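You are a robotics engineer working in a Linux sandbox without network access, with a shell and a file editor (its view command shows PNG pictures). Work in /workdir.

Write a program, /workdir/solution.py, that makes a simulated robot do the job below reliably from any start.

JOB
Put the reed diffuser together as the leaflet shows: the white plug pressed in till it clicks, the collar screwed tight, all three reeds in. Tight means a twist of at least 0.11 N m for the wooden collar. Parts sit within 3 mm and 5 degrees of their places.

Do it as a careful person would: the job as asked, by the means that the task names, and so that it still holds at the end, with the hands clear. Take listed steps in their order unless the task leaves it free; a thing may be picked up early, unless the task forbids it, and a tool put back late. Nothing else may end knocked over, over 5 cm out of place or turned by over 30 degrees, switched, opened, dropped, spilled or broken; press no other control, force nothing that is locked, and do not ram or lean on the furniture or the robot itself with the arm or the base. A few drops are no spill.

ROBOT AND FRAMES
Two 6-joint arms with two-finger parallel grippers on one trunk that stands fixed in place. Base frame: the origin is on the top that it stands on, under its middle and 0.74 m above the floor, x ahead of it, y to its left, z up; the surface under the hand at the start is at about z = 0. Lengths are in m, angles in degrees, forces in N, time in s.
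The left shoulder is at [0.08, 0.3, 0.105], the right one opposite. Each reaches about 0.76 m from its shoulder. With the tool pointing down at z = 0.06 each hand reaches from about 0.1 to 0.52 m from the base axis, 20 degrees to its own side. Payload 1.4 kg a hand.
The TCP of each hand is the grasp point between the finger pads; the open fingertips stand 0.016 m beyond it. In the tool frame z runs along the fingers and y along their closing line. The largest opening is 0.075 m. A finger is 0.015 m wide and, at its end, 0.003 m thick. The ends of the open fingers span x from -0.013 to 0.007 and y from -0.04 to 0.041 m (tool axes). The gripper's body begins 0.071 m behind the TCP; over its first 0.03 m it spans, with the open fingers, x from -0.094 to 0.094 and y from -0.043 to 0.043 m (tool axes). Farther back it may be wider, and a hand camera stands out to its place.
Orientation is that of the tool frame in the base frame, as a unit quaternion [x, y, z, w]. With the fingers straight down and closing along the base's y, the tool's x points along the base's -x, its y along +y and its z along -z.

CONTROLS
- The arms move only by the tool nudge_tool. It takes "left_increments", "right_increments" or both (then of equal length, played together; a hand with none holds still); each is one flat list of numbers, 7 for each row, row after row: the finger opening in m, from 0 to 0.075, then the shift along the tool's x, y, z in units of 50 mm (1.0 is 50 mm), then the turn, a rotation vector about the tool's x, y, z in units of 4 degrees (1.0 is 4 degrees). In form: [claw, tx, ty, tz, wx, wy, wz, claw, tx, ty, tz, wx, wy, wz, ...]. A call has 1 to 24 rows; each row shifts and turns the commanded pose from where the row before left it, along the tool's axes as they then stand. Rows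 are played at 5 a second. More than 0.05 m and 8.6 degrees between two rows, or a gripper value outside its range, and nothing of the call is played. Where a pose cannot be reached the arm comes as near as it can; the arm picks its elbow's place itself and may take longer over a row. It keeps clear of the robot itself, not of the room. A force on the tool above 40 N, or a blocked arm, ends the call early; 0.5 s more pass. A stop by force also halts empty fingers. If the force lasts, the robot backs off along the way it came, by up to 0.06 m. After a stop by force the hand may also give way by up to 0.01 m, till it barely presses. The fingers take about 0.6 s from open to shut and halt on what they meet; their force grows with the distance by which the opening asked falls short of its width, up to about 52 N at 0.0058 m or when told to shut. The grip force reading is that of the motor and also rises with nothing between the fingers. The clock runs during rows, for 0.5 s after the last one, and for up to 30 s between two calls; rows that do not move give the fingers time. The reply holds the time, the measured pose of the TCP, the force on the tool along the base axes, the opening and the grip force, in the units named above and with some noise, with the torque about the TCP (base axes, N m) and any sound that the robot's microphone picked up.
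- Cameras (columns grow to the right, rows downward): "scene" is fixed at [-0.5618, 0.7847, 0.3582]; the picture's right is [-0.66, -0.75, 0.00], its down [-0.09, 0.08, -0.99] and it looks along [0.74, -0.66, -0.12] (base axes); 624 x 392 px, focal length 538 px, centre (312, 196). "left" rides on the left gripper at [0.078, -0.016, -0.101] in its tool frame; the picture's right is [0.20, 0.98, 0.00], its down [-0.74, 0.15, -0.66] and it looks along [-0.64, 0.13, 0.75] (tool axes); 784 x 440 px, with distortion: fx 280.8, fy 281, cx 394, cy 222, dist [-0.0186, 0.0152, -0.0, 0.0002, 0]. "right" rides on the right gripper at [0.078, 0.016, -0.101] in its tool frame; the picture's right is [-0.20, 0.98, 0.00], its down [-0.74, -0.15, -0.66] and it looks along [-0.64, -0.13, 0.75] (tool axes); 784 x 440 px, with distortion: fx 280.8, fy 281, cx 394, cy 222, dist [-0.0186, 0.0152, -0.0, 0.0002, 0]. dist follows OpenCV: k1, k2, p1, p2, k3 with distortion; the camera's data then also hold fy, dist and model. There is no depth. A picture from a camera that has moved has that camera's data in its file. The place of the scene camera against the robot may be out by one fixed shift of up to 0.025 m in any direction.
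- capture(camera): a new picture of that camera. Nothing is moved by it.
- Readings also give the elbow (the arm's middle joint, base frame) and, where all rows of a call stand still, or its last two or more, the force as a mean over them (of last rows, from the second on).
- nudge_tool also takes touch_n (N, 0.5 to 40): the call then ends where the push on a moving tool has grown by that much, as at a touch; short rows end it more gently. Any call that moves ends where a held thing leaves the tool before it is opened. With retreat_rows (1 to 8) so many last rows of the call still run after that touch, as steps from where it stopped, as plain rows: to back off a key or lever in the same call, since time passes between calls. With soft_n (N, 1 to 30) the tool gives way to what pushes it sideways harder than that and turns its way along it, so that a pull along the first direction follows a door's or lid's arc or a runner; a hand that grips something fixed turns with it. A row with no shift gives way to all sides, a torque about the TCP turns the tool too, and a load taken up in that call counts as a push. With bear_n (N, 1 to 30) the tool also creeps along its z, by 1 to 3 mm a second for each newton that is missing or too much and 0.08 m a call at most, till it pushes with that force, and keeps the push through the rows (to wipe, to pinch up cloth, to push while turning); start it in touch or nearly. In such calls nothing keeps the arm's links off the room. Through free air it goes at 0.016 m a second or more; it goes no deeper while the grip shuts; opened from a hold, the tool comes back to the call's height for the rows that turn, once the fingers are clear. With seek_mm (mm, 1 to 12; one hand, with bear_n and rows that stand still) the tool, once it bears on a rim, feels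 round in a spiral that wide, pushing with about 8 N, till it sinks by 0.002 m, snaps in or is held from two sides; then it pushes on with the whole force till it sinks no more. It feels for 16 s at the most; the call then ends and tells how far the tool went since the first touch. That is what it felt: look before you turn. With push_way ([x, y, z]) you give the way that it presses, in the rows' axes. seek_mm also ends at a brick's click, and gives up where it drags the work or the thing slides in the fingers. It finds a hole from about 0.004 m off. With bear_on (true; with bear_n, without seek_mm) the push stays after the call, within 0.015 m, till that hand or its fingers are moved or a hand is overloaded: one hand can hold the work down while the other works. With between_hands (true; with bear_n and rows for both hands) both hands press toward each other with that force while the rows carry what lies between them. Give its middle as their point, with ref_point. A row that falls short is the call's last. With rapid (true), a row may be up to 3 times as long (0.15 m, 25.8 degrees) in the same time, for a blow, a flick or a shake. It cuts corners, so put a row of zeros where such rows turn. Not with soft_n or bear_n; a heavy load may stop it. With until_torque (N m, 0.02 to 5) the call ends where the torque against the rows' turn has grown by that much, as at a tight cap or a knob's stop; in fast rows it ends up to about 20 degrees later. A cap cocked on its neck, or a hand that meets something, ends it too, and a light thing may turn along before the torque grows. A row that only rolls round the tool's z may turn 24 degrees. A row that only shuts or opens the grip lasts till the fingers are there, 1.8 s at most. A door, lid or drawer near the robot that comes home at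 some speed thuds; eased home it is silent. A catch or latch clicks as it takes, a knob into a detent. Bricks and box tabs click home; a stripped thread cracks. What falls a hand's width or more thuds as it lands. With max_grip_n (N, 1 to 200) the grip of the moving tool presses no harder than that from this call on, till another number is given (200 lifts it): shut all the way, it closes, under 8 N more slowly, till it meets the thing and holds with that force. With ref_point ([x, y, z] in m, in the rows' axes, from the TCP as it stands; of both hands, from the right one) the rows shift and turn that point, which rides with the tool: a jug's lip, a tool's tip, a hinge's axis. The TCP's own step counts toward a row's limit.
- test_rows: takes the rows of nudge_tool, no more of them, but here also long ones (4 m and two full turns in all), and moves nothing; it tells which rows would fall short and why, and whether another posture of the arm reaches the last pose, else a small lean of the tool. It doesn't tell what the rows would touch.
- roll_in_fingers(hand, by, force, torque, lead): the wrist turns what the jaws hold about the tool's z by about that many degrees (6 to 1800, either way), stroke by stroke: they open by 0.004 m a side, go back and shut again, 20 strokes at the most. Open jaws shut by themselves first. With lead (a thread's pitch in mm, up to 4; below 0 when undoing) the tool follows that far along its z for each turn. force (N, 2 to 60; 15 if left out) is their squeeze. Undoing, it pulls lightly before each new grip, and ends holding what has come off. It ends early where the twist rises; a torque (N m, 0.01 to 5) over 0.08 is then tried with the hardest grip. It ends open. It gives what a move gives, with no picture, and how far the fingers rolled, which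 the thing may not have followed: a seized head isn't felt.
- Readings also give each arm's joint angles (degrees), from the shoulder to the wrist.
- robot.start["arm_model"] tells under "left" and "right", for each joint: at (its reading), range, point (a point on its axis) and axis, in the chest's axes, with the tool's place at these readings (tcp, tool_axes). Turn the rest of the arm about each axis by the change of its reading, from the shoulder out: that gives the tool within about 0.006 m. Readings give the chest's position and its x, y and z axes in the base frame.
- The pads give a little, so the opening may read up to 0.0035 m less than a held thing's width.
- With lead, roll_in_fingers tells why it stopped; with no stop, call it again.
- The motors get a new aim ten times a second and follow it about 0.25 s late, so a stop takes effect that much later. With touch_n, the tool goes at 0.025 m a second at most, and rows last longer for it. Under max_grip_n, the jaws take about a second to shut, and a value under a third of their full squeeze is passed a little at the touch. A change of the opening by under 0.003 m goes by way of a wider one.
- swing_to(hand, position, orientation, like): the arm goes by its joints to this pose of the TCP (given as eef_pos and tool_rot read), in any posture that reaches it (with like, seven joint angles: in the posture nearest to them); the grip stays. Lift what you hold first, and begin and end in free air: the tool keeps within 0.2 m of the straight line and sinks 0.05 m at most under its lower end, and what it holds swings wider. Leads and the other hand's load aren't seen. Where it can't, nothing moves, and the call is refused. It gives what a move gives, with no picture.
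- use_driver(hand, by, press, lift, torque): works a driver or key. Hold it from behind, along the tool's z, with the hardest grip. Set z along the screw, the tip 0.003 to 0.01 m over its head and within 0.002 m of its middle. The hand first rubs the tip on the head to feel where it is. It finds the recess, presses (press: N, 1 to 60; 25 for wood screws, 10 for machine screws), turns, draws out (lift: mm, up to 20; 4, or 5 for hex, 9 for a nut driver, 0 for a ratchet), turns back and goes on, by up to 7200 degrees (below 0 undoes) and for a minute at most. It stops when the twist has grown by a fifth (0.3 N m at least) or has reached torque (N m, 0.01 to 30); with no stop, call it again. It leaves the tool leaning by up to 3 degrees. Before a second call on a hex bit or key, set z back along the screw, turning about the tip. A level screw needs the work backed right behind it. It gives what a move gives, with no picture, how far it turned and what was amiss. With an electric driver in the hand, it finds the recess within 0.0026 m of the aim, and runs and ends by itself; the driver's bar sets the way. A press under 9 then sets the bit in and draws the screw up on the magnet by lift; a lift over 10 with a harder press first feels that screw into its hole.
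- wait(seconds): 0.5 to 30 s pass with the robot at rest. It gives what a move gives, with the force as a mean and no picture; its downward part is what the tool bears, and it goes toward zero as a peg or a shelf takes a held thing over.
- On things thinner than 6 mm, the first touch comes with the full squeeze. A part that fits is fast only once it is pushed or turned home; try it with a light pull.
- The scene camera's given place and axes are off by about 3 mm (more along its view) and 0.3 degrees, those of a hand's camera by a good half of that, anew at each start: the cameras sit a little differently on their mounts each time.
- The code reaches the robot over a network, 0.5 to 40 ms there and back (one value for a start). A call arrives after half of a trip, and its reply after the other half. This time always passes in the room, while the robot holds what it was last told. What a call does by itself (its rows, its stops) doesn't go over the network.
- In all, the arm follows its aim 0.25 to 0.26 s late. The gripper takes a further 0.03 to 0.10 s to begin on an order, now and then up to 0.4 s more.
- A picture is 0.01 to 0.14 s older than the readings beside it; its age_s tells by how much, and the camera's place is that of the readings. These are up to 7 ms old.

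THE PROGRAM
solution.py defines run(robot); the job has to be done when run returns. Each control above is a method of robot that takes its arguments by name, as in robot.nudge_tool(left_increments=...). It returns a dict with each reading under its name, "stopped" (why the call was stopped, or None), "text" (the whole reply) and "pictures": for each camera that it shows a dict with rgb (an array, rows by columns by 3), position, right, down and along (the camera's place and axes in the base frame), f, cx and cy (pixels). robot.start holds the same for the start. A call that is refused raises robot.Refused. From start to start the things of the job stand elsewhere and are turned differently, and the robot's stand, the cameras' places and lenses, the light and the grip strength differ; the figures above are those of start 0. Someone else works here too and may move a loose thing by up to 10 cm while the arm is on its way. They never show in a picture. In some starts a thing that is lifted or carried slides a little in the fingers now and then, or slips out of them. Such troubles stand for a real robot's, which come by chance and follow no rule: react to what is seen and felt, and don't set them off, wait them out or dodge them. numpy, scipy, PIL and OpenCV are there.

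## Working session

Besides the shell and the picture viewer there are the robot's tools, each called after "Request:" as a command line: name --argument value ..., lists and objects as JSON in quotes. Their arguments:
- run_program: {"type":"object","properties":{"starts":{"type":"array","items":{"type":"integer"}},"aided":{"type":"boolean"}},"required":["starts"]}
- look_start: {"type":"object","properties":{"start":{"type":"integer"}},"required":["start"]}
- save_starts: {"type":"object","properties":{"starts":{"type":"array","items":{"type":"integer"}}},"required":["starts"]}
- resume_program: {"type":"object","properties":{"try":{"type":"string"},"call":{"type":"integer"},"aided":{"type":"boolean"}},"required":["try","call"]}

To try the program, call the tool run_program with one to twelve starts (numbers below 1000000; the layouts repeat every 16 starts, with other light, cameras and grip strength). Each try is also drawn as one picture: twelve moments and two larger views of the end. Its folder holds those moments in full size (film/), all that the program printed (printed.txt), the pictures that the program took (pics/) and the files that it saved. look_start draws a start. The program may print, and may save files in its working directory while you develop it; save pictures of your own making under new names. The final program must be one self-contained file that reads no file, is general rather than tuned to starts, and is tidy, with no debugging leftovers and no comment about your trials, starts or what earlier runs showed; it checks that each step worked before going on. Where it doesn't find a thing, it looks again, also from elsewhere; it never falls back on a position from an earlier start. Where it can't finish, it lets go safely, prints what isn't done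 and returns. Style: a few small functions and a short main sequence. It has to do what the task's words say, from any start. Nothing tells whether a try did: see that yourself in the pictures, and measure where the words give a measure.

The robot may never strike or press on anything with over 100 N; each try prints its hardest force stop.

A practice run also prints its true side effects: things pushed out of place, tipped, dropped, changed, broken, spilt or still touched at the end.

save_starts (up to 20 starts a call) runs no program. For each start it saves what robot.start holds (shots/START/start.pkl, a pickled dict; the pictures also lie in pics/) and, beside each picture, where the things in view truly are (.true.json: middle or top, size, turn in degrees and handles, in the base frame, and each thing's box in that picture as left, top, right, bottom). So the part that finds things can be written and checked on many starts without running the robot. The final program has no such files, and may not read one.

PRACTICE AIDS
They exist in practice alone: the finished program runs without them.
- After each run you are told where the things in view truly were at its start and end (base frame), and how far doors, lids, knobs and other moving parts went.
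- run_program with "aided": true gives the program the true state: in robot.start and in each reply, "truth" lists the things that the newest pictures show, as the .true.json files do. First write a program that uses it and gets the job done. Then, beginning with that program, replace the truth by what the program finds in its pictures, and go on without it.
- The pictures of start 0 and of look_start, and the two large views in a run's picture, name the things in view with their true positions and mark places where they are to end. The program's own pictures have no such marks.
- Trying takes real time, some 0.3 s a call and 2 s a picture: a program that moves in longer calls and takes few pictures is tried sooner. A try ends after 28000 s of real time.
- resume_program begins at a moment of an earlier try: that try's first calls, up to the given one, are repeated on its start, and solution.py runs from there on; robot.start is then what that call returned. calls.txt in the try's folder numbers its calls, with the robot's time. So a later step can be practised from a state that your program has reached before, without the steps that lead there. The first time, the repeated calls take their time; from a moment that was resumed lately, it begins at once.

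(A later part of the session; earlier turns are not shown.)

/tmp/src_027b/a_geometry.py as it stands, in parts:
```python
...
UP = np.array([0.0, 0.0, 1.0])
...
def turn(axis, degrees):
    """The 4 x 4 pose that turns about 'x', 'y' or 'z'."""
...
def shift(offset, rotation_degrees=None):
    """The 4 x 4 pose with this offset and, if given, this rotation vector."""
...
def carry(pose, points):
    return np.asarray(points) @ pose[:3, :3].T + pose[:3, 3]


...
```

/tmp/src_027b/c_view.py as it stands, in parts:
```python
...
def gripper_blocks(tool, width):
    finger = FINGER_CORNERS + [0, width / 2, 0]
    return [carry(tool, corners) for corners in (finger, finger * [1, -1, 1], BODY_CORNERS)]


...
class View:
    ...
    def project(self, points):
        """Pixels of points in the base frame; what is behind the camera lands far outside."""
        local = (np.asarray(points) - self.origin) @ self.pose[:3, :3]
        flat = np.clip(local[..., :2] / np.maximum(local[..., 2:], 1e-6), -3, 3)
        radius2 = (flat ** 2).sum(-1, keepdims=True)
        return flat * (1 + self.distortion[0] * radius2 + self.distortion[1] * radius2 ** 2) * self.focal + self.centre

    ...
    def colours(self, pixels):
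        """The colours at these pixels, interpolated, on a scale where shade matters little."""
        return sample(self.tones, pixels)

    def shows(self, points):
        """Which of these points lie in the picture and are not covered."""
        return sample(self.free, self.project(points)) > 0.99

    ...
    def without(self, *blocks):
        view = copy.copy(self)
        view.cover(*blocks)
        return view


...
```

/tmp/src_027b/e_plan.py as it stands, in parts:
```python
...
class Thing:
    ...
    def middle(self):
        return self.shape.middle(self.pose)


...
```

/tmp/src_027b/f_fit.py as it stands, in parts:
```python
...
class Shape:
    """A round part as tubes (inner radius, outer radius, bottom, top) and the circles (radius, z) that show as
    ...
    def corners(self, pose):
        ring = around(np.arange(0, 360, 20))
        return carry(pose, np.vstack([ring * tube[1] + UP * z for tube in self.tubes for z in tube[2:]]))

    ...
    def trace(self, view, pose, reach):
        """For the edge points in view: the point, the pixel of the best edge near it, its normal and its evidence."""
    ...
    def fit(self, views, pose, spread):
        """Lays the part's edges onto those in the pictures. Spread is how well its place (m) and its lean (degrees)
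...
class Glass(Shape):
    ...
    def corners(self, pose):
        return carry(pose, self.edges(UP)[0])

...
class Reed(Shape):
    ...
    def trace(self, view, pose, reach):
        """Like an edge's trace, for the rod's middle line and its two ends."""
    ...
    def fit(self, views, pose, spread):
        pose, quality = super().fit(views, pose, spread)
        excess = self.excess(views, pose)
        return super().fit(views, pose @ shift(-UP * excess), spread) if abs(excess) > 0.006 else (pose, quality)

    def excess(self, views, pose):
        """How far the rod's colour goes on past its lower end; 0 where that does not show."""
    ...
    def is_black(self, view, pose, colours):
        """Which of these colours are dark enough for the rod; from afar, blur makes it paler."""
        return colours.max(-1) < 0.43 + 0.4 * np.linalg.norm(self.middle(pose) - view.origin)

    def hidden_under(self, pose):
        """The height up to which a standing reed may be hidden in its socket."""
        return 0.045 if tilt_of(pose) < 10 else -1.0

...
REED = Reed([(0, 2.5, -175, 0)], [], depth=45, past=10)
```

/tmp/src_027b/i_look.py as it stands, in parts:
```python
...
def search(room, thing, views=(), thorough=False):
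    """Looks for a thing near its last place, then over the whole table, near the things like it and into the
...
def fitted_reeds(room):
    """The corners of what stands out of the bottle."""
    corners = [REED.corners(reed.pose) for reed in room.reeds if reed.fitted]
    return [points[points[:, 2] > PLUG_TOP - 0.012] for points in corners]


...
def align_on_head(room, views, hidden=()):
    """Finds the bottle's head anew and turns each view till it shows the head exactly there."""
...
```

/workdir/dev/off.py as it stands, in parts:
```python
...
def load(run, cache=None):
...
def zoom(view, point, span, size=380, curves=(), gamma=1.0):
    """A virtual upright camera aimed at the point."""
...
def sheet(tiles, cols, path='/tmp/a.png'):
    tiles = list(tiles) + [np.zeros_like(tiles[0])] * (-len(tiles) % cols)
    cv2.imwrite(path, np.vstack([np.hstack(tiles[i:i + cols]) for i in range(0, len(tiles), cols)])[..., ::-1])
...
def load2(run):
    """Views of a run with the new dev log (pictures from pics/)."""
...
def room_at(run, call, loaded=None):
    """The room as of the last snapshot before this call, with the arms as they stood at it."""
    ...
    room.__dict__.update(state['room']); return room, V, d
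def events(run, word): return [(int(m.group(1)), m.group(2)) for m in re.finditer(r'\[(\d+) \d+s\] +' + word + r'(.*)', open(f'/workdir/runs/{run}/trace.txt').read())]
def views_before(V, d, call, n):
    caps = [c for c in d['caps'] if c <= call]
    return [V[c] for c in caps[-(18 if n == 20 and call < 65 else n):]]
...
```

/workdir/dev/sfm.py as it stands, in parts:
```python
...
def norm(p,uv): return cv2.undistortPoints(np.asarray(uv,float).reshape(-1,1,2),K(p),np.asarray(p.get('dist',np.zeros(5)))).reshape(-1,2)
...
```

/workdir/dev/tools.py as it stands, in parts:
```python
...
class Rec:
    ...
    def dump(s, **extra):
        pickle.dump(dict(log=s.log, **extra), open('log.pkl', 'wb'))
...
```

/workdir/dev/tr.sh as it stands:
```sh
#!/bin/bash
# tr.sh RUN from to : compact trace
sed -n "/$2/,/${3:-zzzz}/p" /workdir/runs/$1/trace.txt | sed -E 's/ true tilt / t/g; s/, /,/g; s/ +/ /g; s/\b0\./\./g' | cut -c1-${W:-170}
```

```bash
cd /workdir && cat src/f_fit.py src/c_view.py
```

```text
# ---------------------------------------------------------------- laying the parts onto pictures

def best_step(misses, x, weight):
    """One Gauss-Newton step for unknowns that are scaled by how well they were known before."""
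    miss = misses(x)
    slopes = np.array([misses(x + step) - miss for step in np.eye(len(x)) * 1e-3]).T / 1e-3
    return x - np.linalg.solve(slopes.T * weight @ slopes + np.eye(len(x)), slopes.T * weight @ miss + x)


def crosswise(along):
    return unit(along)[..., ::-1] * [1, -1]


class Shape:
    """A round part as tubes (inner radius, outer radius, bottom, top) and the circles (radius, z) that show as
    edges, in mm. Its frame lies in the middle of its top face. It is held at a depth under that face, with the
    fingertips that far past its axis. On its side it rests with that tilt."""

    fair_share = 0.2

    def __init__(self, tubes, circles, depth=0, past=0, lying=90):
        self.tubes, self.circles = np.array(tubes) / 1000, np.array(circles) / 1000
        self.radius, self.height = self.tubes[:, 1].max(), -self.tubes[:, 2].min()
        self.depth, self.past, self.lying = depth / 1000, past / 1000, lying

    def rods(self, pose):
        return [(carry(pose, UP * bottom), carry(pose, UP * top), radius) for _, radius, bottom, top in self.tubes]

    def balls(self, pose):
        return [[*self.middle(pose), np.hypot(self.radius, self.height / 2)]]

    def corners(self, pose):
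        ring = around(np.arange(0, 360, 20))
        return carry(pose, np.vstack([ring * tube[1] + UP * z for tube in self.tubes for z in tube[2:]]))

    def middle(self, pose):
        return carry(pose, -UP * self.height / 2)

    def seen_in(self, views, pose):
        """The views that show a fair share of the part, the nearest first."""
        views = [view for view in views if view.shows(self.corners(pose)).mean() > self.fair_share]
        return sorted(views, key=lambda view: np.linalg.norm(view.origin - self.middle(pose)))

    def edges(self, eye):
        """The points of its edges that can be seen from a place in its own frame, and their directions."""
        outward = around(np.arange(0, 360, 7.5))
        points = [outward * radius + UP * z for radius, z in self.circles]
        tangents = [np.cross(UP, outward)] * len(self.circles)
        for _, radius, bottom, top in self.tubes:
            if np.hypot(*eye[:2]) > 2 * radius:
                heights = np.arange(bottom + 0.002, top - 0.001, 0.002)
                for angle in np.arctan2(eye[1], eye[0]) + np.array([1, -1]) * np.arccos(radius / np.hypot(*eye[:2])):
                    points.append(radius * around(np.degrees(angle)) + UP * heights[:, None])
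                    tangents.append(np.tile(UP, (len(heights), 1)))
        points, tangents = np.vstack(points), np.vstack(tangents)
        seen = ~self.hides(points, eye)
        return points[seen], tangents[seen]

    def hides(self, points, eye):
        steps = points[:, None] + unit(eye - points)[:, None] * np.geomspace(0.0004, 0.05, 24)[:, None]
        radius, z = np.hypot(steps[..., 0], steps[..., 1]), steps[..., 2]
        return np.any([((radius > inner) & (radius < outer - 1e-5) & (z > bottom) & (z < top)).any(1)
                       for inner, outer, bottom, top in self.tubes], axis=0)

    def evidence(self, view, pixels, normals):
        """How much these pixels look like an edge across the normals."""
        return np.linalg.norm(view.colours(pixels + normals) - view.colours(pixels - normals), axis=-1)

    def outline(self, view, pose):
        """The edge points in view, their pixels and their normals."""
        points, tangents = self.edges(carry(np.linalg.inv(pose), view.origin))
        shown = view.shows(carry(pose, points))
        points, tangents = points[shown], tangents[shown]
        pixels = view.project(carry(pose, points))
        return points, pixels, crosswise(view.project(carry(pose, points + 1e-4 * tangents)) - pixels)

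    def slide(self, views, pose, reach):
        """Tries the part, turned as it is, at all places within this reach (x, y, z). Returns the best and its merit."""
        offsets = np.array(list(itertools.product(*(np.linspace(-r, r, 2 * round(r / 0.0015) + 1) for r in reach))))
        total, count, middle = np.zeros(len(offsets)), 20, self.middle(pose)
        for view in views:
            _, pixels, normals = (column[::2] for column in self.outline(view, pose))
            moves, which = np.unique((view.project(middle + offsets) - view.project(middle)).round() @ [1, 1j], return_inverse=True)
            probes = pixels + np.c_[moves.real, moves.imag][:, None]
            total, count = total + np.clip(self.evidence(view, probes, normals), 0, 0.1).sum(1)[which], count + len(pixels)
        return shift(offsets[total.argmax()]) @ pose, total.max() / count

    def trace(self, view, pose, reach):
        """For the edge points in view: the point, the pixel of the best edge near it, its normal and its evidence."""
        points, pixels, normals = self.outline(view, pose)
        offsets = np.arange(-2 * reach, 2 * reach + 0.01, 0.25 if reach < 2 else 0.5)
        probes = pixels[:, None] + normals[:, None] * offsets[:, None]
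        strength = sum(self.evidence(view, probes + side * crosswise(normals)[:, None], normals[:, None]) for side in (-1, 0, 1)) / 3
        padded = np.pad(strength, ((0, 0), (1, 1)), constant_values=9)
        strength = strength * ((strength >= padded[:, :-2]) & (strength >= padded[:, 2:]))
        best = (np.minimum(strength, 0.1 + strength / 4) * np.exp(-(offsets / reach) ** 2 / 2)).argmax(1)
        return points, pixels + normals * offsets[best, None], normals, strength[np.arange(len(best)), best]

    def fit(self, views, pose, spread):
        """Lays the part's edges onto those in the pictures. Spread is how well its place (m) and its lean (degrees)
        are known. Returns the pose and the share of its edges that were found."""
        spread, x, pivot = np.array(spread), np.zeros(5), shift(self.middle(pose))

        def posed(x):
            lean = pose[:3, :2] @ (x * spread)[3:]
            return pivot @ shift((x * spread)[:3], lean) @ shift(-pivot[:3, 3]) @ pose

        def misses(x):
            now = posed(x)
            return np.concatenate([((view.project(carry(now, points)) - pixels) * normals).sum(1)
                                   for view, points, pixels, normals, _ in traces])

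        views = self.seen_in(views, pose)
        for reach in (3, 2, 1.5, 1, 1):
            traces = [(view, *self.trace(view, posed(x), reach)) for view in views]
            strength = np.concatenate([[]] + [trace[4] for trace in traces])
            if len(strength) < 12:
                return pose, 0.0
            for _ in range(2):
                x = best_step(misses, x, np.clip(strength / 0.1, 0, 1) ** 2 / (reach ** 2 + 4 * misses(x) ** 2))
        return posed(x), np.mean((abs(misses(x)) < 1) * np.clip(strength / 0.06, 0, 1))

    def agreement(self, views, pose):
        """The share of the part's edges that the nearest views show, when each may be a little out."""
        return np.mean([self.fit([view], pose, (0.002, 0.002, 0.002, 0.1, 0.1))[1] for view in self.seen_in(views, pose)[:8]] or [0.0])


class Glass(Shape):
    """The bottle, of which only the rim shows, as a thin dark line."""

    def corners(self, pose):
        return carry(pose, self.edges(UP)[0])

    def middle(self, pose):
        return pose[:3, 3]

    def edges(self, eye):
        outward = around(np.arange(0, 360, 5))
        return outward * self.circles[0, 0], np.cross(UP, outward)

    def evidence(self, view, pixels, normals):
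        left, middle, right = (view.colours(pixels + side * normals).mean(-1) for side in (-2, 0, 2))
        return 2 * np.minimum(left, right) - 2 * middle


class Reed(Shape):
    """A thin dark rod."""

    fair_share = 0.12

    def balls(self, pose):
        return [[*carry(pose, -UP * z), 0.004] for z in np.linspace(0.002, self.height - 0.002, 15)]

    def slide(self, views, pose, reach):
        return pose, 0.0

    def trace(self, view, pose, reach):
        """Like an edge's trace, for the rod's middle line and its two ends."""
        points = -UP * np.linspace(0.03, 0.97, 48)[:, None] * self.height
        points = points[view.shows(carry(pose, points)) & (carry(pose, points)[:, 2] > self.hidden_under(pose))]
        if len(points) < 6:
            return points[:0], np.zeros((0, 2)), np.zeros((0, 2)), np.zeros(0)
        places = carry(pose, points)
        pixels = view.project(places)
        normals = crosswise(view.project(places + 1e-4 * pose[:3, 2]) - pixels)
        aside = unit(np.cross(pose[:3, 2], places - view.origin)) * self.radius
        half = abs(((view.project(places + aside) - pixels) * normals).sum(1))[:, None]
        offsets = np.linspace(-3 * reach, 3 * reach, 41)

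        def gray(aside):
            return view.colours(pixels[:, None] + normals[:, None] * (offsets + aside)[..., None]).mean(-1)
        left, right = gray(-half - 1) - gray(-half + 1), gray(half + 1) - gray(half - 1)
        dark = (2 * np.minimum(left, right) + left + right) / 4
        along, ends = (points[:, 2] - points[0, 2]) / (points[-1, 2] - points[0, 2]), np.arange(len(offsets))
        lines = (ends[:, None, None] * (1 - along) + ends[None, :, None] * along).round().astype(int).reshape(-1, len(points))
        liking = np.minimum(dark, 0.1 + dark / 4) * np.exp(-(offsets / reach) ** 2 / 30)
        line = lines[liking[np.arange(len(points)), lines].sum(1).argmax()]
        near = np.where(abs(ends - line[:, None]) * reach <= 6, dark, -1)
        traces = [(points, pixels + normals * offsets[near.argmax(1), None], normals, near.max(1))]
        traces += [self.trace_end(view, pose, end, way) for end, way in ((0 * UP, UP), (-UP * self.height, -UP)) if reach < 3]
        return [np.concatenate(column) for column in zip(*traces)]

    def fit(self, views, pose, spread):
        pose, quality = super().fit(views, pose, spread)
        excess = self.excess(views, pose)
        return super().fit(views, pose @ shift(-UP * excess), spread) if abs(excess) > 0.006 else (pose, quality)

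    def excess(self, views, pose):
        """How far the rod's colour goes on past its lower end; 0 where that does not show."""
        steps = np.arange(-0.05, 0.04, 0.001)
        places, votes = carry(pose, -UP * (self.height + steps[:, None])), 0 * steps
        for view in views:
            colours, shown = view.colours(view.project(places)), view.shows(places)
            if shown[:10].all() and self.is_black(view, pose, colours[:10]).all():
                votes += shown * np.where(np.linalg.norm(colours - colours[:10].mean(0), axis=1) < 0.08, 1, -3)
        last = np.cumsum(votes).argmax()
        return steps[last] if places[:, 2].min() > self.hidden_under(pose) and votes[last + 1:last + 5].sum() < 0 < votes[last] else 0.0

    def agreement(self, views, pose):
        """The share of the rod that is black in nearly all views, of which it takes three."""
        traces = [(view, self.trace(view, pose, 3)) for view in self.seen_in(views, pose)[:10]]
        shares = [np.mean(self.is_black(view, pose, view.colours(pixels)) & (strength > 0.04))
                  for view, (_, pixels, _, strength) in traces if len(pixels) > 9]
        return sorted(shares)[len(shares) // 5] if len(shares) >= 3 else 0.0

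    def is_black(self, view, pose, colours):
        """Which of these colours are dark enough for the rod; from afar, blur makes it paler."""
        return colours.max(-1) < 0.43 + 0.4 * np.linalg.norm(self.middle(pose) - view.origin)

    def hidden_under(self, pose):
        """The height up to which a standing reed may be hidden in its socket."""
        return 0.045 if tilt_of(pose) < 10 else -1.0

    def trace_end(self, view, pose, end, outward):
        """The end lies where the colour stops being that of the rod."""
        sight = end - carry(np.linalg.inv(pose), view.origin)
        end = end + unit(sight * LEVEL) * self.radius * np.sign(-sight @ outward)
        places = carry(pose, end + outward * np.arange(-0.018, 0.01, 0.0002)[:, None])
        pixels = view.project(places)
        colours = view.colours(pixels)
        unlike = np.minimum(np.linalg.norm(colours - np.median(colours[:40], axis=0), axis=1), 0.16)
        last = np.cumsum(0.08 - unlike).argmax()
        usable = view.shows(places).all() and places[:, 2].min() > self.hidden_under(pose) and 30 < last < len(places) - 5
        return [np.repeat([value], 4 * usable, axis=0) for value in (end, pixels[last], unit(pixels[-1] - pixels[0]), 0.1)]

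    def corners(self, pose):
        return carry(pose, np.vstack([around(np.arange(0, 360, 90)) * self.radius - UP * z for z in np.linspace(0, self.height, 15)]))


PLUG = Shape([(9.5, 14.7, -8, 0), (9.5, 11.9, -20, -8)], [(14.7, 0), (9.5, 0), (14.7, -8), (11.9, -20), (9.5, -20)], depth=4, past=3, lying=73)
COLLAR = Shape([(10.8, 21.3, -4, 0), (17.5, 21.3, -28.5, -4)], [(21.3, 0), (10.8, 0), (21.3, -28.5), (17.5, -28.5)], depth=10, past=8)
BOTTLE = Glass([(12, 15, -18, 0), (0, 29, -100, -18)], [(13.2, 0)])
REED = Reed([(0, 2.5, -175, 0)], [], depth=45, past=10)

# ---------------------------------------------------------------- pictures

FINGER_CORNERS = np.array([[-0.003, 0, 0.016], [0.004, 0, 0.016], [0.004, 0.003, 0.016], [-0.012, 0, 0], [-0.045, 0, -0.061],
                           [0.007, 0, -0.061], [0.007, 0.028, -0.061], [0.007, 0.028, -0.075], [-0.045, 0, -0.075]])
BODY_CORNERS = np.array(list(itertools.product((-0.06, -0.003), (-0.06, 0.06), (-0.1, -0.063))))


def gripper_blocks(tool, width):
    finger = FINGER_CORNERS + [0, width / 2, 0]
    return [carry(tool, corners) for corners in (finger, finger * [1, -1, 1], BODY_CORNERS)]


def camera_pose(picture):
    axes = np.array([picture["right"], picture["down"], picture["along"]]).T
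    return shift(picture["position"], Rotation.from_matrix(axes).as_rotvec(degrees=True))


class View:
    """A picture of a hand's camera and where it was taken."""

    def __init__(self, arm, picture):
        self.arm, self.rgb = arm, picture["rgb"]
        self.focal = np.array([picture["f"], picture.get("fy", picture["f"])])
        self.centre = np.array([picture["cx"], picture["cy"]])
        self.distortion = np.array(picture.get("dist", np.zeros(5)), float)
        self.read = arm.solve(camera_pose(picture) @ np.linalg.inv(arm.mount), read=True)
        self.place()
        self.tones = np.sqrt(self.rgb.astype(np.float32) / 255)
        self.free = np.pad(np.ones(np.subtract(self.rgb.shape[:2], 6), np.float32), 3)
        self.cover(*gripper_blocks(self.tool, arm.width()))

    def place(self, play=0.0):
        self.tool = self.arm.tool(self.read + self.arm.deviation(self.read) + play)
        self.pose = self.tool @ self.arm.lens()
        self.origin = self.pose[:3, 3]

    def project(self, points):
        """Pixels of points in the base frame; what is behind the camera lands far outside."""
        local = (np.asarray(points) - self.origin) @ self.pose[:3, :3]
        flat = np.clip(local[..., :2] / np.maximum(local[..., 2:], 1e-6), -3, 3)
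        radius2 = (flat ** 2).sum(-1, keepdims=True)
        return flat * (1 + self.distortion[0] * radius2 + self.distortion[1] * radius2 ** 2) * self.focal + self.centre

    def local_rays(self, pixels):
        matrix = np.array([[self.focal[0], 0, self.centre[0]], [0, self.focal[1], self.centre[1]], [0, 0, 1]])
        flat = cv2.undistortPoints(np.array(pixels, float).reshape(-1, 1, 2), matrix, self.distortion).reshape(-1, 2)
        return unit(np.c_[flat, np.ones(len(flat))])

    def rays(self, pixels):
        return self.local_rays(pixels) @ self.pose[:3, :3].T

    def colours(self, pixels):
        """The colours at these pixels, interpolated, on a scale where shade matters little."""
        return sample(self.tones, pixels)

    def shows(self, points):
        """Which of these points lie in the picture and are not covered."""
        return sample(self.free, self.project(points)) > 0.99

    def cover(self, *blocks):
        """Marks what lies behind these convex blocks, given by their corners, as not shown."""
        self.free = self.free.copy()
        for corners in blocks:
            if ((corners - self.origin) @ self.pose[:3, 2]).min() > 0.005:
                outline = cv2.convexHull(self.project(corners).round().astype(np.int32))
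                cv2.fillConvexPoly(self.free, outline, 0)
                cv2.polylines(self.free, [outline], True, 0, 5)

    def without(self, *blocks):
        view = copy.copy(self)
        view.cover(*blocks)
        return view


def sample(image, pixels):
    grid = np.asarray(pixels, np.float32).reshape(-1, 2)
    padded = np.resize(grid, (len(grid) // 1024 + 1, 1024, 2)) if len(grid) else np.zeros((1, 1, 2), np.float32)
    values = cv2.remap(image, padded, None, cv2.INTER_LINEAR)
    return values.reshape(-1, *image.shape[2:])[:len(grid)].reshape(np.shape(pixels)[:-1] + image.shape[2:])
```

```bash
cd /workdir && cat > /tmp/r1.py <<'E'
exec(open('/workdir/dev/off.py').read())
L=load2('027_start54'); arms,V,d=L
tiles=[]
for c in (478,481,483,603,606,608):
    if c not in d['caps']: print('no',c,[x for x in d['caps'] if abs(x-c)<4]); continue
    v=V[c]; r=max(v.reeds,key=lambda t:t['centre'][2]); p=np.array(r['centre'])
    tiles.append(zoom(v,p+[0,0,-0.03],0.26,420))
sheet(tiles,3)
E
OMP_NUM_THREADS=1 python /tmp/r1.py
```

```text
(no output)
```

View /tmp/a.png

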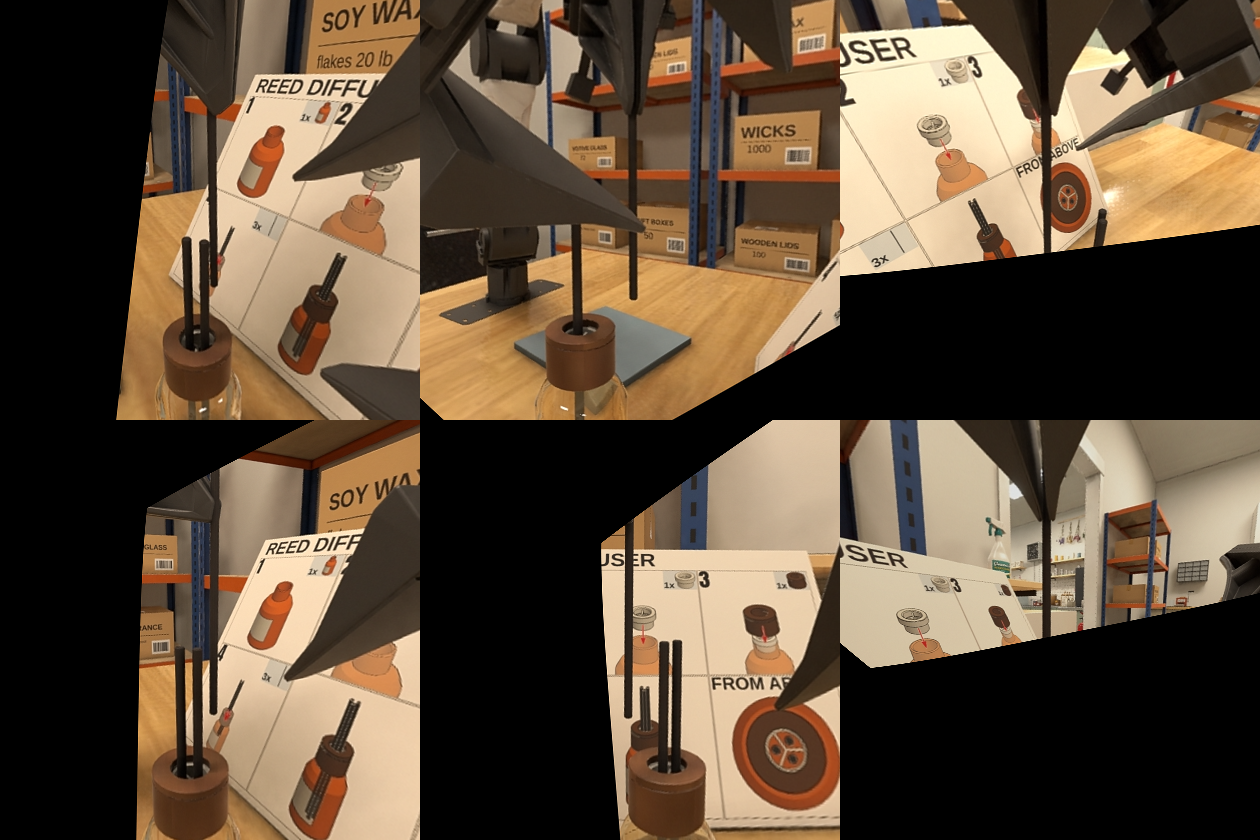

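```bash
cd /workdir && cat dev/z_dev.py | sed -n 1,200p; ls /tmp/*.py | tr '\n' ' '
```

```text
# ================= dev instrumentation
import pickle, time, glob, traceback
np.set_printoptions(precision=4, suppress=True, linewidth=200)
G = globals(); DEV = {}; REAL = {}
class Rec:
    def __init__(s, robot):
        s.robot, s.start, s.Refused, s.log, s.truth, s.t = robot, robot.start, robot.Refused, [('start', {}, robot.start)], {}, 0
    def __getattr__(s, name):
        def call(**kw):
            t0 = time.time(); r = getattr(s.robot, name)(**kw); REAL[name] = REAL.get(name, 0) + time.time() - t0; s.t = r.get('t', s.t)
            lean = dict(r)
            if 'pictures' in r: lean['pictures'] = {k: {a: b for a, b in p.items() if a != 'rgb'} for k, p in r['pictures'].items()}
            s.log.append((name, kw, lean))
            if name == 'capture' and r.get('truth'):
                s.truth.update({t['name']: t for t in r['truth']}); s.truth['reeds'] = [t for t in r['truth'] if t['name'] == 'diffuser reed']
            if r.get('heard'): say('  HEARD', r['heard'])
            if r.get('stopped'): say('  STOPPED', r['stopped'])
            return r
        return call
LOG = open('trace.txt', 'w')
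def say(*a):
    r = DEV['robot']; print(f'[{len(r.log) - 1} {r.t:.0f}s]', *a, flush=True, file=LOG)
def mm(v): return np.round(np.asarray(v) * 1000, 1).tolist()
def hook(name, after=None, before=None):
    f = G[name]
    def g(*a, **k):
        if before: before(*a, **k)
        out = f(*a, **k)
        if after: after(out, *a, **k)
        return out
    g.__name__ = name; G[name] = g
NAMES = {'plug': 'neck plug', 'collar': 'wooden collar', 'bottle': 'diffuser bottle'}
def off_truth(thing, pose):
    T = DEV['robot'].truth
    if not T or pose is None: return ''
    mid = thing.shape.middle(pose) - (UP * .05 if thing.name == 'bottle' else 0)
    cs = T.get('reeds') if thing.name == 'reed' else [T[NAMES[thing.name]]] if NAMES[thing.name] in T else []
    if not cs: return ''
    t = min(cs, key=lambda t: np.linalg.norm(mid - t['centre']))
    return f"err {mm(mid - t['centre'])} true tilt {t['tilt']}"
def snapshot(room, tag):
    rec = DEV['robot']
    for a in room.arms: a.robot = None
    shapes = [t.shape for t in room.things]
    state = dict(arms=[{k: v for k, v in a.__dict__.items() if k not in ('robot', 'held', 'reply', 'first_view')} for a in room.arms], held=[room.things.index(a.held) if a.held else None for a in room.arms],
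                 things=[{k: v for k, v in t.__dict__.items() if k != 'shape'} for t in [room.bottle, room.plug, room.collar, *room.reeds]],
                 room={k: v for k, v in room.__dict__.items() if k in ('leaflet', 'sockets', 'boards', 'turned')}, tag=tag, t=rec.t, call=len(rec.log) - 1 + DEV.get('base', 0))
    for a in room.arms: a.robot = rec
    DEV.setdefault('snaps', []).append(copy.deepcopy(state))
    say('== ' + tag, 'call', state['call'])
Q = []
hook('best_fit', lambda out, views, shape, *a, **k: Q.append(round(float(out[1]), 2)))
def qs(): out = list(Q); Q.clear(); return out
hook('choose_pick', lambda out, room, thing, *a, **k: say('pick', thing.name, out[0] and out[0].side, out[0] and round(angle_between(-out[1][:3, 2], thing.pose[:3, 2]))))
hook('choose_stroke', lambda out, room: say('stroke by', out[0].side, round(180 - tilt_of(out[1])), out[2]))
hook('set_down', None, lambda room, arm: say('SET DOWN'))
hook('locate', lambda out, room, thing, views: say('locate', thing.name, len(views), out, qs(), [(mm(t.middle()), round(tilt_of(t.pose)), off_truth(t, t.pose)) for t in (room.reeds if thing.name == 'reed' else [thing]) if t.pose is not None]))
hook('sight', lambda out, arm, thing: say(' sight', qs(), 'moved', mm(thing.pose[:3, 3] - DEV['was']), off_truth(thing, thing.pose)), lambda arm, thing: DEV.update(was=thing.pose[:3, 3].copy()))
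hook('grip', lambda out, arm, thing, *a: say(' grip', arm.width(), mm(out[:3, 3])))
def after_hold(out, room, arm, *a):
    now = arm.pose() @ arm.hold
    say(' hold', qs(), 'tip-head', mm(carry(now, -UP * arm.held.shape.height) - room.head().pose[:3, 3]), 'tilt', round(tilt_of(now), 1), 'H', mm(arm.hold[:3, 3]), 'part', off_truth(arm.held, now), 'head', off_truth(room.head(), room.head().pose))
hook('measure_hold', after_hold)
hook('align_on_head', lambda out, room, views, *a: say(' aligned', len(out), 'of', len(views), [int(np.linalg.norm(v.origin - room.head().pose[:3, 3]) * 100) for v in out], mm(room.head().pose[:3, 3])))
hook('sink', lambda out, arm, force, lowest, **k: say(' sink', force, 'over lowest', mm(arm.pose()[2, 3] - lowest), 'top', arm.held and mm((arm.pose() @ arm.hold)[2, 3]), arm.wrench()[:3]))
hook('stroke', lambda out, room, arm, hold, *a: say(' stroke', np.round(out, 2).tolist(), 'F', arm.wrench().round(2), 'top', mm((arm.pose() @ hold)[:3, 3])))
hook('free_sectors', lambda out, room: say('free', qs(), len(out), [(round(tilt_of(r.pose), 1), off_truth(r, r.pose)) for r in room.reeds if r.fitted]))
hook('rib_heading', lambda out, room, views: say(' ribs', out, DEV['robot'].truth.get('neck plug', {}).get('yaw')))
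hook('take_stance', lambda out, room, arm, *a: say(' stance', out[0], len(out[1]), 'lookouts'))
_lower = Arm.lower
def lower(arm, pose, depth):
    n = len(DEV['robot'].log); ok = _lower(arm, pose, depth); log = DEV['robot'].log[n:]; was = arm.reply; track = []
    for _, _, r in log:
        arm.reply = r; track.append((carry(arm.pose() @ arm.hold, -UP * arm.held.shape.height) - carry(pose @ arm.hold, -UP * arm.held.shape.height))[:2])
    arm.reply = was
    say(' lower', ok, 'off', [round(float(np.linalg.norm(t)) * 1000, 1) for t in track], 'Fz', [round(r[arm.side + '_mean force'][2], 1) for _, _, r in log if arm.side + '_mean force' in r]); return ok
Arm.lower = lower
hook('insist', None, lambda room, step, *a: snapshot(room, step.__name__))
hook('put_in_reed', None, lambda room, *a: snapshot(room, 'put_in_reed'))
_Room = Room
class Room(_Room):
    def __init__(s, robot):
        _Room.__init__(s, robot); DEV['room'] = s
_Setback_init = Setback.__init__
def _sb(s, *a):
    _Setback_init(s, *a); say('SETBACK', *a, qs())
Setback.__init__ = _sb
_run, _bearings, _insist = run, get_bearings, insist
def run(robot):
    rec = DEV['robot'] = Rec(robot); t0 = time.time()
    if robot.start['t'] > 1:
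        for f in sorted(glob.glob('/workdir/runs/*/snaps.pkl'), reverse=True):
            start, snaps = pickle.load(open(f, 'rb'))
            hit = [s for s in snaps if abs(s['t'] - robot.start['t']) < .05]
            if hit: break
        state = hit[0]; rec.start = start; DEV['base'] = state['call']; print('resumed from', f, state['tag'])
        def restore(room):
            now = rec.wait(seconds=.5)
            for t, d in zip(room.things, state['things']): t.__dict__.update(d)
            for a, d, h in zip(room.arms, state['arms'], state['held']): a.__dict__.update(d); a.reply = now; a.held = None if h is None else room.things[h]
            room.__dict__.update(state['room'])
        def insist2(room, step, *a):
            if DEV.get('go') or step.__name__.startswith(state['tag'].replace('put_in_reed', 'put_reeds')):
                DEV['go'] = True; return _insist(room, step, *a)
        G['get_bearings'], G['insist'] = restore, insist2
    try: _run(rec)
    except Exception: say(traceback.format_exc()); print(traceback.format_exc()[-400:])
    finally:
        pickle.dump(dict(log=rec.log, errors=[a.error for a in DEV['room'].arms]), open('log.pkl', 'wb'))
        pickle.dump((rec.start, DEV.get('snaps', [])), open('snaps.pkl', 'wb'))
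        say('end; real', round(time.time() - t0), 'cpu', round(time.process_time()), {k: round(v) for k, v in REAL.items()})
/tmp/c1.py /tmp/c2.py /tmp/c3.py /tmp/c4.py /tmp/c5.py /tmp/c6.py /tmp/c7.py /tmp/c8.py /tmp/c9.py /tmp/e1.py /tmp/e2.py /tmp/e3.py /tmp/e4.py /tmp/e5.py /tmp/e6.py /tmp/e7.py /tmp/e8.py /tmp/f1.py /tmp/f2.py /tmp/f3.py /tmp/f4.py /tmp/f5.py /tmp/f6.py /tmp/f7.py /tmp/h1.py /tmp/h2.py /tmp/h3.py /tmp/h4.py /tmp/i1.py /tmp/i2.py /tmp/i3.py /tmp/i4.py /tmp/i5.py /tmp/i6.py /tmp/j1.py /tmp/j2.py /tmp/k0.py /tmp/k1.py /tmp/r1.py /tmp/r10.py /tmp/r11.py /tmp/r12.py /tmp/r13.py /tmp/r2.py /tmp/r3.py /tmp/r4.py /tmp/r5.py /tmp/r6.py /tmp/r7.py /tmp/r8.py /tmp/r9.py /tmp/recal.py /tmp/s.py /tmp/s1.py /tmp/s2.py /tmp/smoke.py /tmp/t.py /tmp/t1.py /tmp/t2.py /tmp/t3.py /tmp/t4.py /tmp/t5.py /tmp/t6.py /tmp/t7.py /tmp/v.py 
```

```bash
cd /workdir && cat /tmp/h1.py; echo ------; cat /tmp/h3.py; echo -----; cat src/g_find.py | sed -n 1,60p
```

```text
exec(open('/workdir/dev/off.py').read())
tiles=[]
for run in ('026_start24','026_start27'):
    for call,txt in events(run,'SETBACK the reed is hidden'):
        room,V,d=room_at(run,call)
        caps=[c for c in d['caps'] if c<=call][-3:]
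        vs=[V[c] for c in caps]
        r=max(vs[-1].reeds or vs[0].reeds,key=lambda t:t['centre'][2]); mid=np.array(r['centre']); pose=shift(mid+UP*.0875)
        top=room.head().pose[:3,3]
        print(run,call,caps,'mid',mid,'top',top)
        for v in vs:
            hand=gripper_blocks(*v.hands[vs[-1].arm.side])
            w=v.without(*hand) if v.arm is not vs[-1].arm else v
            w2=w.without(*fitted_reeds(room))
            print('   ',v.arm.side,v.origin,'head',round(np.degrees(np.arctan2(*(v.origin-top)[1::-1]))),round(np.degrees(np.arctan2(*(v.origin-mid)[1::-1]))),'share',w.shows(REED.corners(pose)).mean().round(2),w2.shows(REED.corners(pose)).mean().round(2))
            tiles.append(cv2.resize((v.rgb*(0.6+0.4*w2.free[...,None])).astype(np.uint8),(520,292)))
sheet(tiles,3)
------
exec(open('/workdir/dev/off.py').read())
run='025_start36'
room,V,d=room_at(run,267)
views=views_before(V,d,267,48)
mid=np.array([.403,.073,.016])
print(room.leaflet[:3,3], room.distance_to_leaflet(mid[None]), room.distance_to_leaflet(mid[None]*LEVEL))
vs=sorted([v for v in views if v.shows(mid)],key=lambda v:np.linalg.norm(v.origin-mid))
pose,q=best_fit(views,PLUG,resting_poses(PLUG,mid+[.003,-.003,0]),(.012,.012,.007),8)
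print(PLUG.middle(pose),tilt_of(pose),q,PLUG.agreement(views,pose))
for z in (.015,):
    allowed=open_table(room, GRID.reshape(-1, 3)).reshape(GRID.shape[:2])
    print(list(spots(views,PLUG,z,allowed,6)))
sheet([zoom(v,mid,.1,300,[dots(v,PLUG,pose)[::3]]) for v in vs[:10]],5)
-----


# ---------------------------------------------------------------- finding things on the table

CELL = 0.002
GRID = np.stack(np.meshgrid(np.arange(-0.1, 0.66, CELL), np.arange(-0.56, 0.56, CELL), [0.0], indexing="ij"), -1)[:, :, 0]
BOARD_HEIGHT = 0.009
SURE = {PLUG: 0.66, COLLAR: 0.66, BOTTLE: 0.5, REED: 0.83}  # the share of a part's edges that has to be found in a search
SURE_OF_LYING_REED = 0.88  # more than the dark side of a board gives
SEEN = {PLUG: 0.53, COLLAR: 0.53, BOTTLE: 0.32, REED: 0.4}  # the same where the part is expected


def overlay(views, z, likeness):
    """A plan of the level plane at this height: the mean of a likeness over the views that show each place."""
    total, count = 0.0, 1.0
    for view in views:
        pixels = view.project(GRID + UP * z).astype(np.float32)
        shown = cv2.remap(view.free, pixels, None, cv2.INTER_LINEAR) > 0.99
        total = total + shown * likeness(view, lambda image: cv2.remap(image, pixels, None, cv2.INTER_LINEAR))
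        count = count + shown
    return (total / count).astype(np.float32)


def standing_out(image, kind, size):
    return cv2.morphologyEx(image, kind, np.ones((size, size)))


def small_and_white(view, plan):
    return np.minimum(standing_out(plan(view.tones.min(2)), cv2.MORPH_TOPHAT, 17), 0.2)


def blueness(view, plan):
    """Blue against red, where the table has 1."""
    red, _, blue = cv2.split(plan(view.tones))
    ratio, table = blue / (red + 0.01), (red > 0.45) & (GRID[..., 0] > 0) & (GRID[..., 0] < 0.42)
    return ratio / np.percentile(ratio[table], 35) if table.sum() > 100 else 0 * ratio


def small_and_brown(view, plan):
    return np.minimum(standing_out(plan(view.tones[..., 1]), cv2.MORPH_BLACKHAT, 33), 0.25) * (blueness(view, plan) < 1.27)


def thin_and_dark(view, plan):
    return plan(np.minimum(standing_out(view.tones.mean(2), cv2.MORPH_BLACKHAT, 5), 0.1))


def like_paper(view, plan):
    return (abs(blueness(view, plan) - 1.35) < 0.17) & (plan(view.tones[..., 0]) > 0.5)


def like_board(view, plan):
    return (blueness(view, plan) > 1.3) & (plan(view.tones[..., 2]) > 0.35)


def ring(outer, inner=-1.0):
    """A kernel that takes the mean over a ring or a disc."""
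    steps = np.arange(-16, 17) * CELL
    radius = np.hypot(steps[:, None], steps)
    weights = np.clip((outer - radius) / CELL + 0.5, 0, 1) - np.clip((inner - radius) / CELL + 0.5, 0, 1)
    return weights / weights.sum()
```

```bash
cd /workdir && cat > /tmp/m0.py <<'E'
exec(open('/workdir/dev/off.py').read())
def hold_cases(runs):
    """(name, room, views, expected, true middle) for each measuring of a held reed"""
    for run in runs:
        try: L=load2(run); txt=open(f'/workdir/runs/{run}/trace.txt').read()
        except Exception as e: continue
        arms,V,d=L; H=None; inreed=False; fitted=0
        for m in re.finditer(r'\[(\d+) \d+s\] +(.*)',txt):
            call,line=int(m.group(1)),m.group(2)
            if line.startswith('== '): inreed='put_in_reed' in line
            if not inreed: continue
            if line.startswith('grip'): H=np.array(eval(line[line.index('['):]))/1000
            if line.startswith('hold') and H is not None:
                room,_,_=room_at(run,call,L)
                vs=views_before(V,d,call,3); own=vs[-1]; arm=own.arm
                if vs[0].arm is arm: vs=vs[1:]
                tool,w=own.hands[arm.side]
                up=tool[2,:3]; hold=shift(H)@turn('y',np.degrees(np.arctan2(up[0],up[2])))
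                expected=tool@hold
                cs=[t for v in vs for t in v.reeds]
                H=np.array(eval(re.search(r'H (\[.*?\])',line).group(1)))/1000
                if not cs: continue
                t=min(cs,key=lambda t:np.linalg.norm(REED.middle(expected)-t['centre']))
                hand=gripper_blocks(tool,w)
                views=[v.without(*hand) for v in vs[:-1]]+[own]
                try: views=[v.without(*fitted_reeds(room)) for v in align_on_head(room,views,[REED.corners(expected)])]
                except Setback: continue
                yield f'{run}_{call}',room,views,expected,np.array(t['centre'])
E
cat > /tmp/m1.py <<'E'
exec(open('/tmp/m0.py').read())
for name,room,views,expected,true in hold_cases(['027_start54']):
    pose,q=Shape.fit(REED,views,expected,(.003,.003,.003,.5,2))
    ex=REED.excess(views,pose)
    print(name,len(views),(REED.middle(expected)-true).round(4),(REED.middle(pose)-true).round(4),round(q,2),round(ex,3))
    if abs(ex)>.006:
        steps=np.arange(-.05,.04,.001); places=carry(pose,-UP*(REED.height+steps[:,None]))
        for v in views:
            c,s=v.colours(v.project(places)),v.shows(places)
            print(''.join('#' if x else '.' for x in s)); print(''.join(str(min(int(x*10),9)) for x in c.max(1)))
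            print(''.join('+' if x<.08 else '-' for x in np.linalg.norm(c-c[:10].mean(0),axis=1)))
E
OMP_NUM_THREADS=1 python /tmp/m1.py; grep -n "def best_fit" -A12 src/g_find.py
```

```text
027_start54_351 3 [-0.0034  0.004  -0.0012] [0.0022 0.0008 0.0008] 0.96 0.0
027_start54_362 3 [0.0019 0.0007 0.0008] [0.0006 0.0014 0.0003] 0.95 -0.001
027_start54_417 2 [-0.0004  0.0007 -0.001 ] [0.0018 0.0004 0.0008] 1.0 0.0
027_start54_428 2 [0.002  0.0004 0.0013] [0.0022 0.     0.0018] 1.0 0.0
027_start54_483 2 [ 0.0031 -0.0008 -0.0013] [0.0017 0.0007 0.0016] 0.94 -0.029
##########################################################################################
444444433333333333333333333333333333333333333333333346788899888888888888888888765555555555
++++++++++++++++++++++--------------------------------------------------------------------
............##############################################################################
555444555433333333333333333343333333333333433434444459998888888777777777777777666666666666
-++++++++---------------------------------------------------------------------------------
027_start54_608 2 [ 0.0003  0.0017 -0.0023] [0.0034 0.0011 0.0021] 0.99 -0.025
##########################################################################################
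444444444444444333333333333333333333333333333333333337999999887777777777777777666666666666
+++++++++++++++++++++++-++------+---------------------------------------------------------
##########################################################################################
444444444444444444444444444434444444444444444344333369999999999999999999987666666666656666
+++++++++++++++++++++++++++++++++++++++++++++++++++---------------------------------------
027_start54_757 2 [ 0.0007  0.0006 -0.002 ] [ 0.0011  0.0011 -0.0012] 0.88 -0.003
027_start54_767 2 [ 0.0008 -0.0006 -0.0001] [0.0041 0.     0.0011] 0.88 0.0
027_start54_777 2 [ 0.0031 -0.0011 -0.0007] [ 0.0019  0.0015 -0.0007] 0.97 0.0
027_start54_788 2 [ 0.0021  0.0008 -0.0005] [ 0.0048  0.0018 -0.0005] 0.9 0.0
93:def best_fit(views, shape, guesses, reach, lean):
94-    """The best fit from any of these first guesses, whose places may be out by this reach and axes by this lean."""
95-    views = shape.seen_in(views, guesses[0])[:8]
96-    rough = sorted((shape.slide(views[:5], guess, reach) for guess in guesses), key=lambda fit: -fit[1])
97-    fits = [shape.fit(views, pose, (*np.minimum(reach, 0.003) + 1e-5, *np.broadcast_to(lean, 2))) for pose, _ in rough[:3]]
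98-    return max(fits, key=lambda fit: fit[1])
99-
100-
101-def find_leaflet(views):
102-    """The leaflet's pose, from the front edge of its foot."""
103-    paper, steps, best = overlay(views, 0.006, like_paper), np.arange(-125, 126) * CELL, (-np.inf, None)
104-    for yaw in range(-30, 31, 2):
105-        ahead, aside = (steps[:, None] * axis[0] + steps * axis[1] for axis in around(np.array([yaw, yaw + 90])))
```

```bash
cd /workdir && cat > /tmp/m2.py <<'E'
exec(open('/tmp/m0.py').read())
part=int(sys.argv[1])
class Reed2(Reed):
    def fit(self, views, pose, spread):
        for _ in range(4):
            fitted, quality = Shape.fit(self, views, pose, spread)
            if (excess := self.excess(views, fitted)) < 0.006:
                break
            pose = fitted @ shift(-UP * excess)
        return fitted, quality

    def excess(self, views, pose):
        steps = np.arange(-0.014, 0.04, 0.001)
        places, votes = carry(pose, -UP * (self.height + steps[:, None])), 0 * steps
        for view in views:
            colours, shown = view.colours(view.project(places)), view.shows(places)
            if shown[:10].all() and self.is_black(view, pose, colours[:10]).all():
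                votes += shown * np.where(np.linalg.norm(colours - colours[:10].mean(0), axis=1) < 0.08, 1, -3)
        last = np.cumsum(votes).argmax()
        return steps[last] if places[:, 2].min() > self.hidden_under(pose) and votes[last + 1:last + 5].sum() < 0 < votes[last] else 0.0
R2=Reed2([(0, 2.5, -175, 0)], [], depth=45, past=10)
out=[]
for name,room,views,expected,true in hold_cases([r for r in RUNS if r[:3] in('023','024','026','027')][part::2]):
    row=[]
    good=expected@shift(UP*(true-REED.middle(expected))[2])
    for S in (REED,R2):
        for slid in (None,0.008,0.015,0.025,0.035):
            pose,q=S.fit(views,expected if slid is None else good@shift(UP*slid),(.003,.003,.003,.5,2))
            row.append((S.middle(pose)-true)[2])
    out.append((name,(REED.middle(expected)-true)[2],row))
pickle.dump(out,open(f'/tmp/m2_{part}.pkl','wb'))
E
(OMP_NUM_THREADS=1 timeout 560 python /tmp/m2.py 0 & OMP_NUM_THREADS=1 timeout 560 python /tmp/m2.py 1; wait); cat > /tmp/m3.py <<'E'
import pickle,numpy as np
np.set_printoptions(precision=1,suppress=True,linewidth=170)
o=sum((pickle.load(open(f'/tmp/m2_{p}.pkl','rb')) for p in(0,1)),[])
E=np.array([r for _,_,r in o])*1000
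print(len(o)); print('>5',(abs(E)>5).sum(0)); print('>10',(abs(E)>10).sum(0))
for (n,e,_),r in zip(o,E):
    if abs(r[[0,5]]).max()>4.5: print(n,round(e*1000,1),r)
E
python /tmp/m3.py
```

```text
342
>5 [ 18 103  75  90 101  28 117  44  48  48]
>10 [ 4  7 56 70 82 16  1 30 27 30]
023_start16_312 -26.8 [  1.7   2.    1.6   1.6   1.6 -29.3   2.    1.6   1.6   1.6]
023_start16_323 -29.7 [  2.    2.1   1.9   1.9   2.  -26.9   2.1   1.9   1.9   2. ]
023_start16_335 -27.3 [  1.7   1.9   1.6   1.6   1.6 -24.9   1.9   1.6   1.6   1.6]
023_start16_552 1.2 [29.6  4.5 29.5 29.5 33.7  1.8  4.5  1.7 29.5 33.7]
023_start20_711 5.4 [ 4.9  5.1 15.  25.   8.6  4.9  5.1  2.9  5.   8.6]
023_start20_723 5.6 [ 8.2  8.3 13.1  8.3  8.3  8.2  8.3 13.1  8.3  8.3]
023_start22_608 3.3 [ 5.5  5.7 47.7 56.4 56.4  5.5  5.7  5.4  5.4  5.6]
023_start22_677 3.7 [5.  6.5 5.1 5.2 5.2 5.  6.5 5.1 5.2 5.2]
023_start22_701 4.3 [6.7 6.8 6.9 6.8 6.8 6.7 6.8 6.7 6.8 6.8]
023_start22_714 5.8 [ 8.3  8.4 12.9  8.5  8.3  8.3  8.4 12.9  8.3  8.3]
023_start22_755 9.5 [5.2 2.1 0.5 0.5 0.6 5.2 2.1 0.5 0.5 0.6]
024_start30_524 1.1 [-4.5  6.8 -4.8 -4.8 26.  -0.8  6.8 -0.8 -4.8 -0.8]
023_start13_642 3.6 [4.5 4.8 4.6 4.6 4.6 4.5 4.8 4.5 4.6 4.6]
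023_start17_561 3.0 [ 5.5  5.5  5.5 51.  56.3  5.5  5.5  5.4  5.6  5.6]
023_start21_430 1.9 [5.4 5.5 5.4 5.4 5.3 5.4 5.5 5.4 5.4 5.4]
023_start21_442 5.6 [ 8.7  8.8  8.8  8.8  2.5  8.7  8.8 12.7  8.8  8.8]
023_start21_452 9.3 [12.7 12.4 13.1 12.9 12.4 12.7 12.4 13.1 13.  12.4]
023_start21_464 11.7 [ 6.   6.1  5.9  6.2  6.3 11.5  6.1  5.9  6.3 10.2]
023_start23_430 -25.4 [  1.7   1.8   1.7   1.7   1.7 -24.1   1.8   1.7   1.7   1.7]
023_start23_442 -24.7 [  1.3   2.9   1.3   2.9  35.  -24.7   2.9   1.3   1.5   1.5]
023_start23_454 -24.0 [  1.4   2.    1.4   1.4  21.  -24.    2.    1.4   1.4   1.4]
023_start23_466 -24.4 [  1.5   3.3   1.4   1.4  21.  -23.6   3.3   1.5   1.4   1.5]
023_start23_478 -23.8 [  0.7   4.    0.7   0.7  29.  -21.4   4.    0.7   0.7   0.7]
023_start23_490 -23.1 [  1.9   2.2   2.    2.   21.  -22.3   2.2   2.    2.    2. ]
023_start23_532 -22.6 [  0.6   1.5  15.   25.   35.  -22.6   1.5   0.5   0.7   1.3]
023_start23_544 -22.2 [  2.3   2.5   2.4   2.3  35.  -22.2   2.5   2.4   2.4   2.4]
023_start23_556 -22.0 [  2.3   2.4   2.2   2.3  35.  -20.2   2.4   2.2   2.3   2.2]
023_start23_568 -20.8 [  1.8   2.    1.8   1.8  35.  -17.7   2.    1.8   1.8   1.8]
023_start23_578 -17.4 [  1.6   1.9   1.7   1.7  35.  -16.5   1.9   1.7   1.7   1.7]
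026_start27_547 0.9 [ 9.9 13.6 43.8 50.  50.9  3.3  3.6  3.3  3.3  3.4]
026_start27_596 9.8 [5.9 1.6 1.5 1.6 1.5 5.9 1.6 1.5 1.6 1.5]
026_start39_552 4.6 [ 5.7  7.  11.1  7.   6.   5.7  7.  11.1  7.   7. ]
026_start46_580 2.3 [5.1 5.2 5.2 5.2 5.1 5.1 5.2 5.2 5.2 5.1]
027_start54_483 -1.3 [28.9 30.  29.4 32.1 32.2  1.6  2.5  1.5  1.6  1.6]
027_start54_608 -2.3 [27.1  2.5 33.  35.2 33.7  2.1  2.5  2.   2.3  2.3]
027_start60_756 1.7 [ 5.5  6.   5.8 62.6 62.6  5.5  6.   5.8  5.8  5.6]
```

```bash
cd /workdir && W=200 dev/tr.sh 023_start16 '\[2[89][0-9] ' '\[335 ' | head -20; cat > /tmp/m4.py <<'E'
exec(open('/tmp/m0.py').read())
part=int(sys.argv[1]); out=[]
for name,room,views,expected,true in hold_cases([r for r in RUNS if r[:3] in('023','024','026','027')][part::2]):
    good=expected@shift(UP*(true-REED.middle(expected))[2])
    pose,q=Shape.fit(REED,views,good,(.003,.003,.001,.5,2))
    pose=pose@shift(UP*((true-REED.middle(pose))[2]+.0015))
    steps=np.arange(-.09,.08,.001); places=carry(pose,-UP*(REED.height+steps[:,None]))
    out.append((name,[(v.colours(v.project(places)),v.shows(places),np.linalg.norm(REED.middle(pose)-v.origin)) for v in views],places[:,2]))
pickle.dump(out,open(f'/tmp/m4_{part}.pkl','wb'))
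E
(OMP_NUM_THREADS=1 timeout 560 python /tmp/m4.py 0 & OMP_NUM_THREADS=1 timeout 560 python /tmp/m4.py 1; wait)
```

```text
[289 472s] aligned 4 of 4 [17,15,16,16] [251.8,-39.6,113.0]
[289 472s] ribs 72.0 72.0
[289 472s] free [.72,.88,.88,.85,.89] 3 []
[289 472s] == put_in_reed call 289
[289 472s] pick reed right 40
[293 480s] sight [1.0] moved [-.0,.7,.0] err [.2,-.7,-27.1] t1
[296 482s] sight [1.0] moved [.0,-.5,.0] err [.2,-1.4,-27.1] t1
[301 486s] sight [.89] moved [-.1,1.0,-.0] err [.1,-.3,-27.1] t1
[302 488s] grip .004 [-28.3,.0,-28.4]
[312 508s] aligned 2 of 3 [25,27] [252.4,-39.7,113.0]
[312 508s] hold [.63,.93,.95,.0,.76] tip-head [-23.4,28.1,13.3] tilt .6 H [-26.6,.4,-26.6] part err [.5,.8,-29.2] t0 head err [.4,.3,-.3] t0
[323 519s] aligned 2 of 3 [27,25] [251.8,-40.2,113.0]
[323 519s] hold [.7,.97,.93,.0,.68] tip-head [-4.8,3.0,9.6] tilt .5 H [-27.9,.8,-29.2] part err [.4,-.5,-26.9] t1 head err [-.2,-.2,-.3] t0
[335 531s] aligned 2 of 3 [25,27] [251.8,-40.0,113.0]
```

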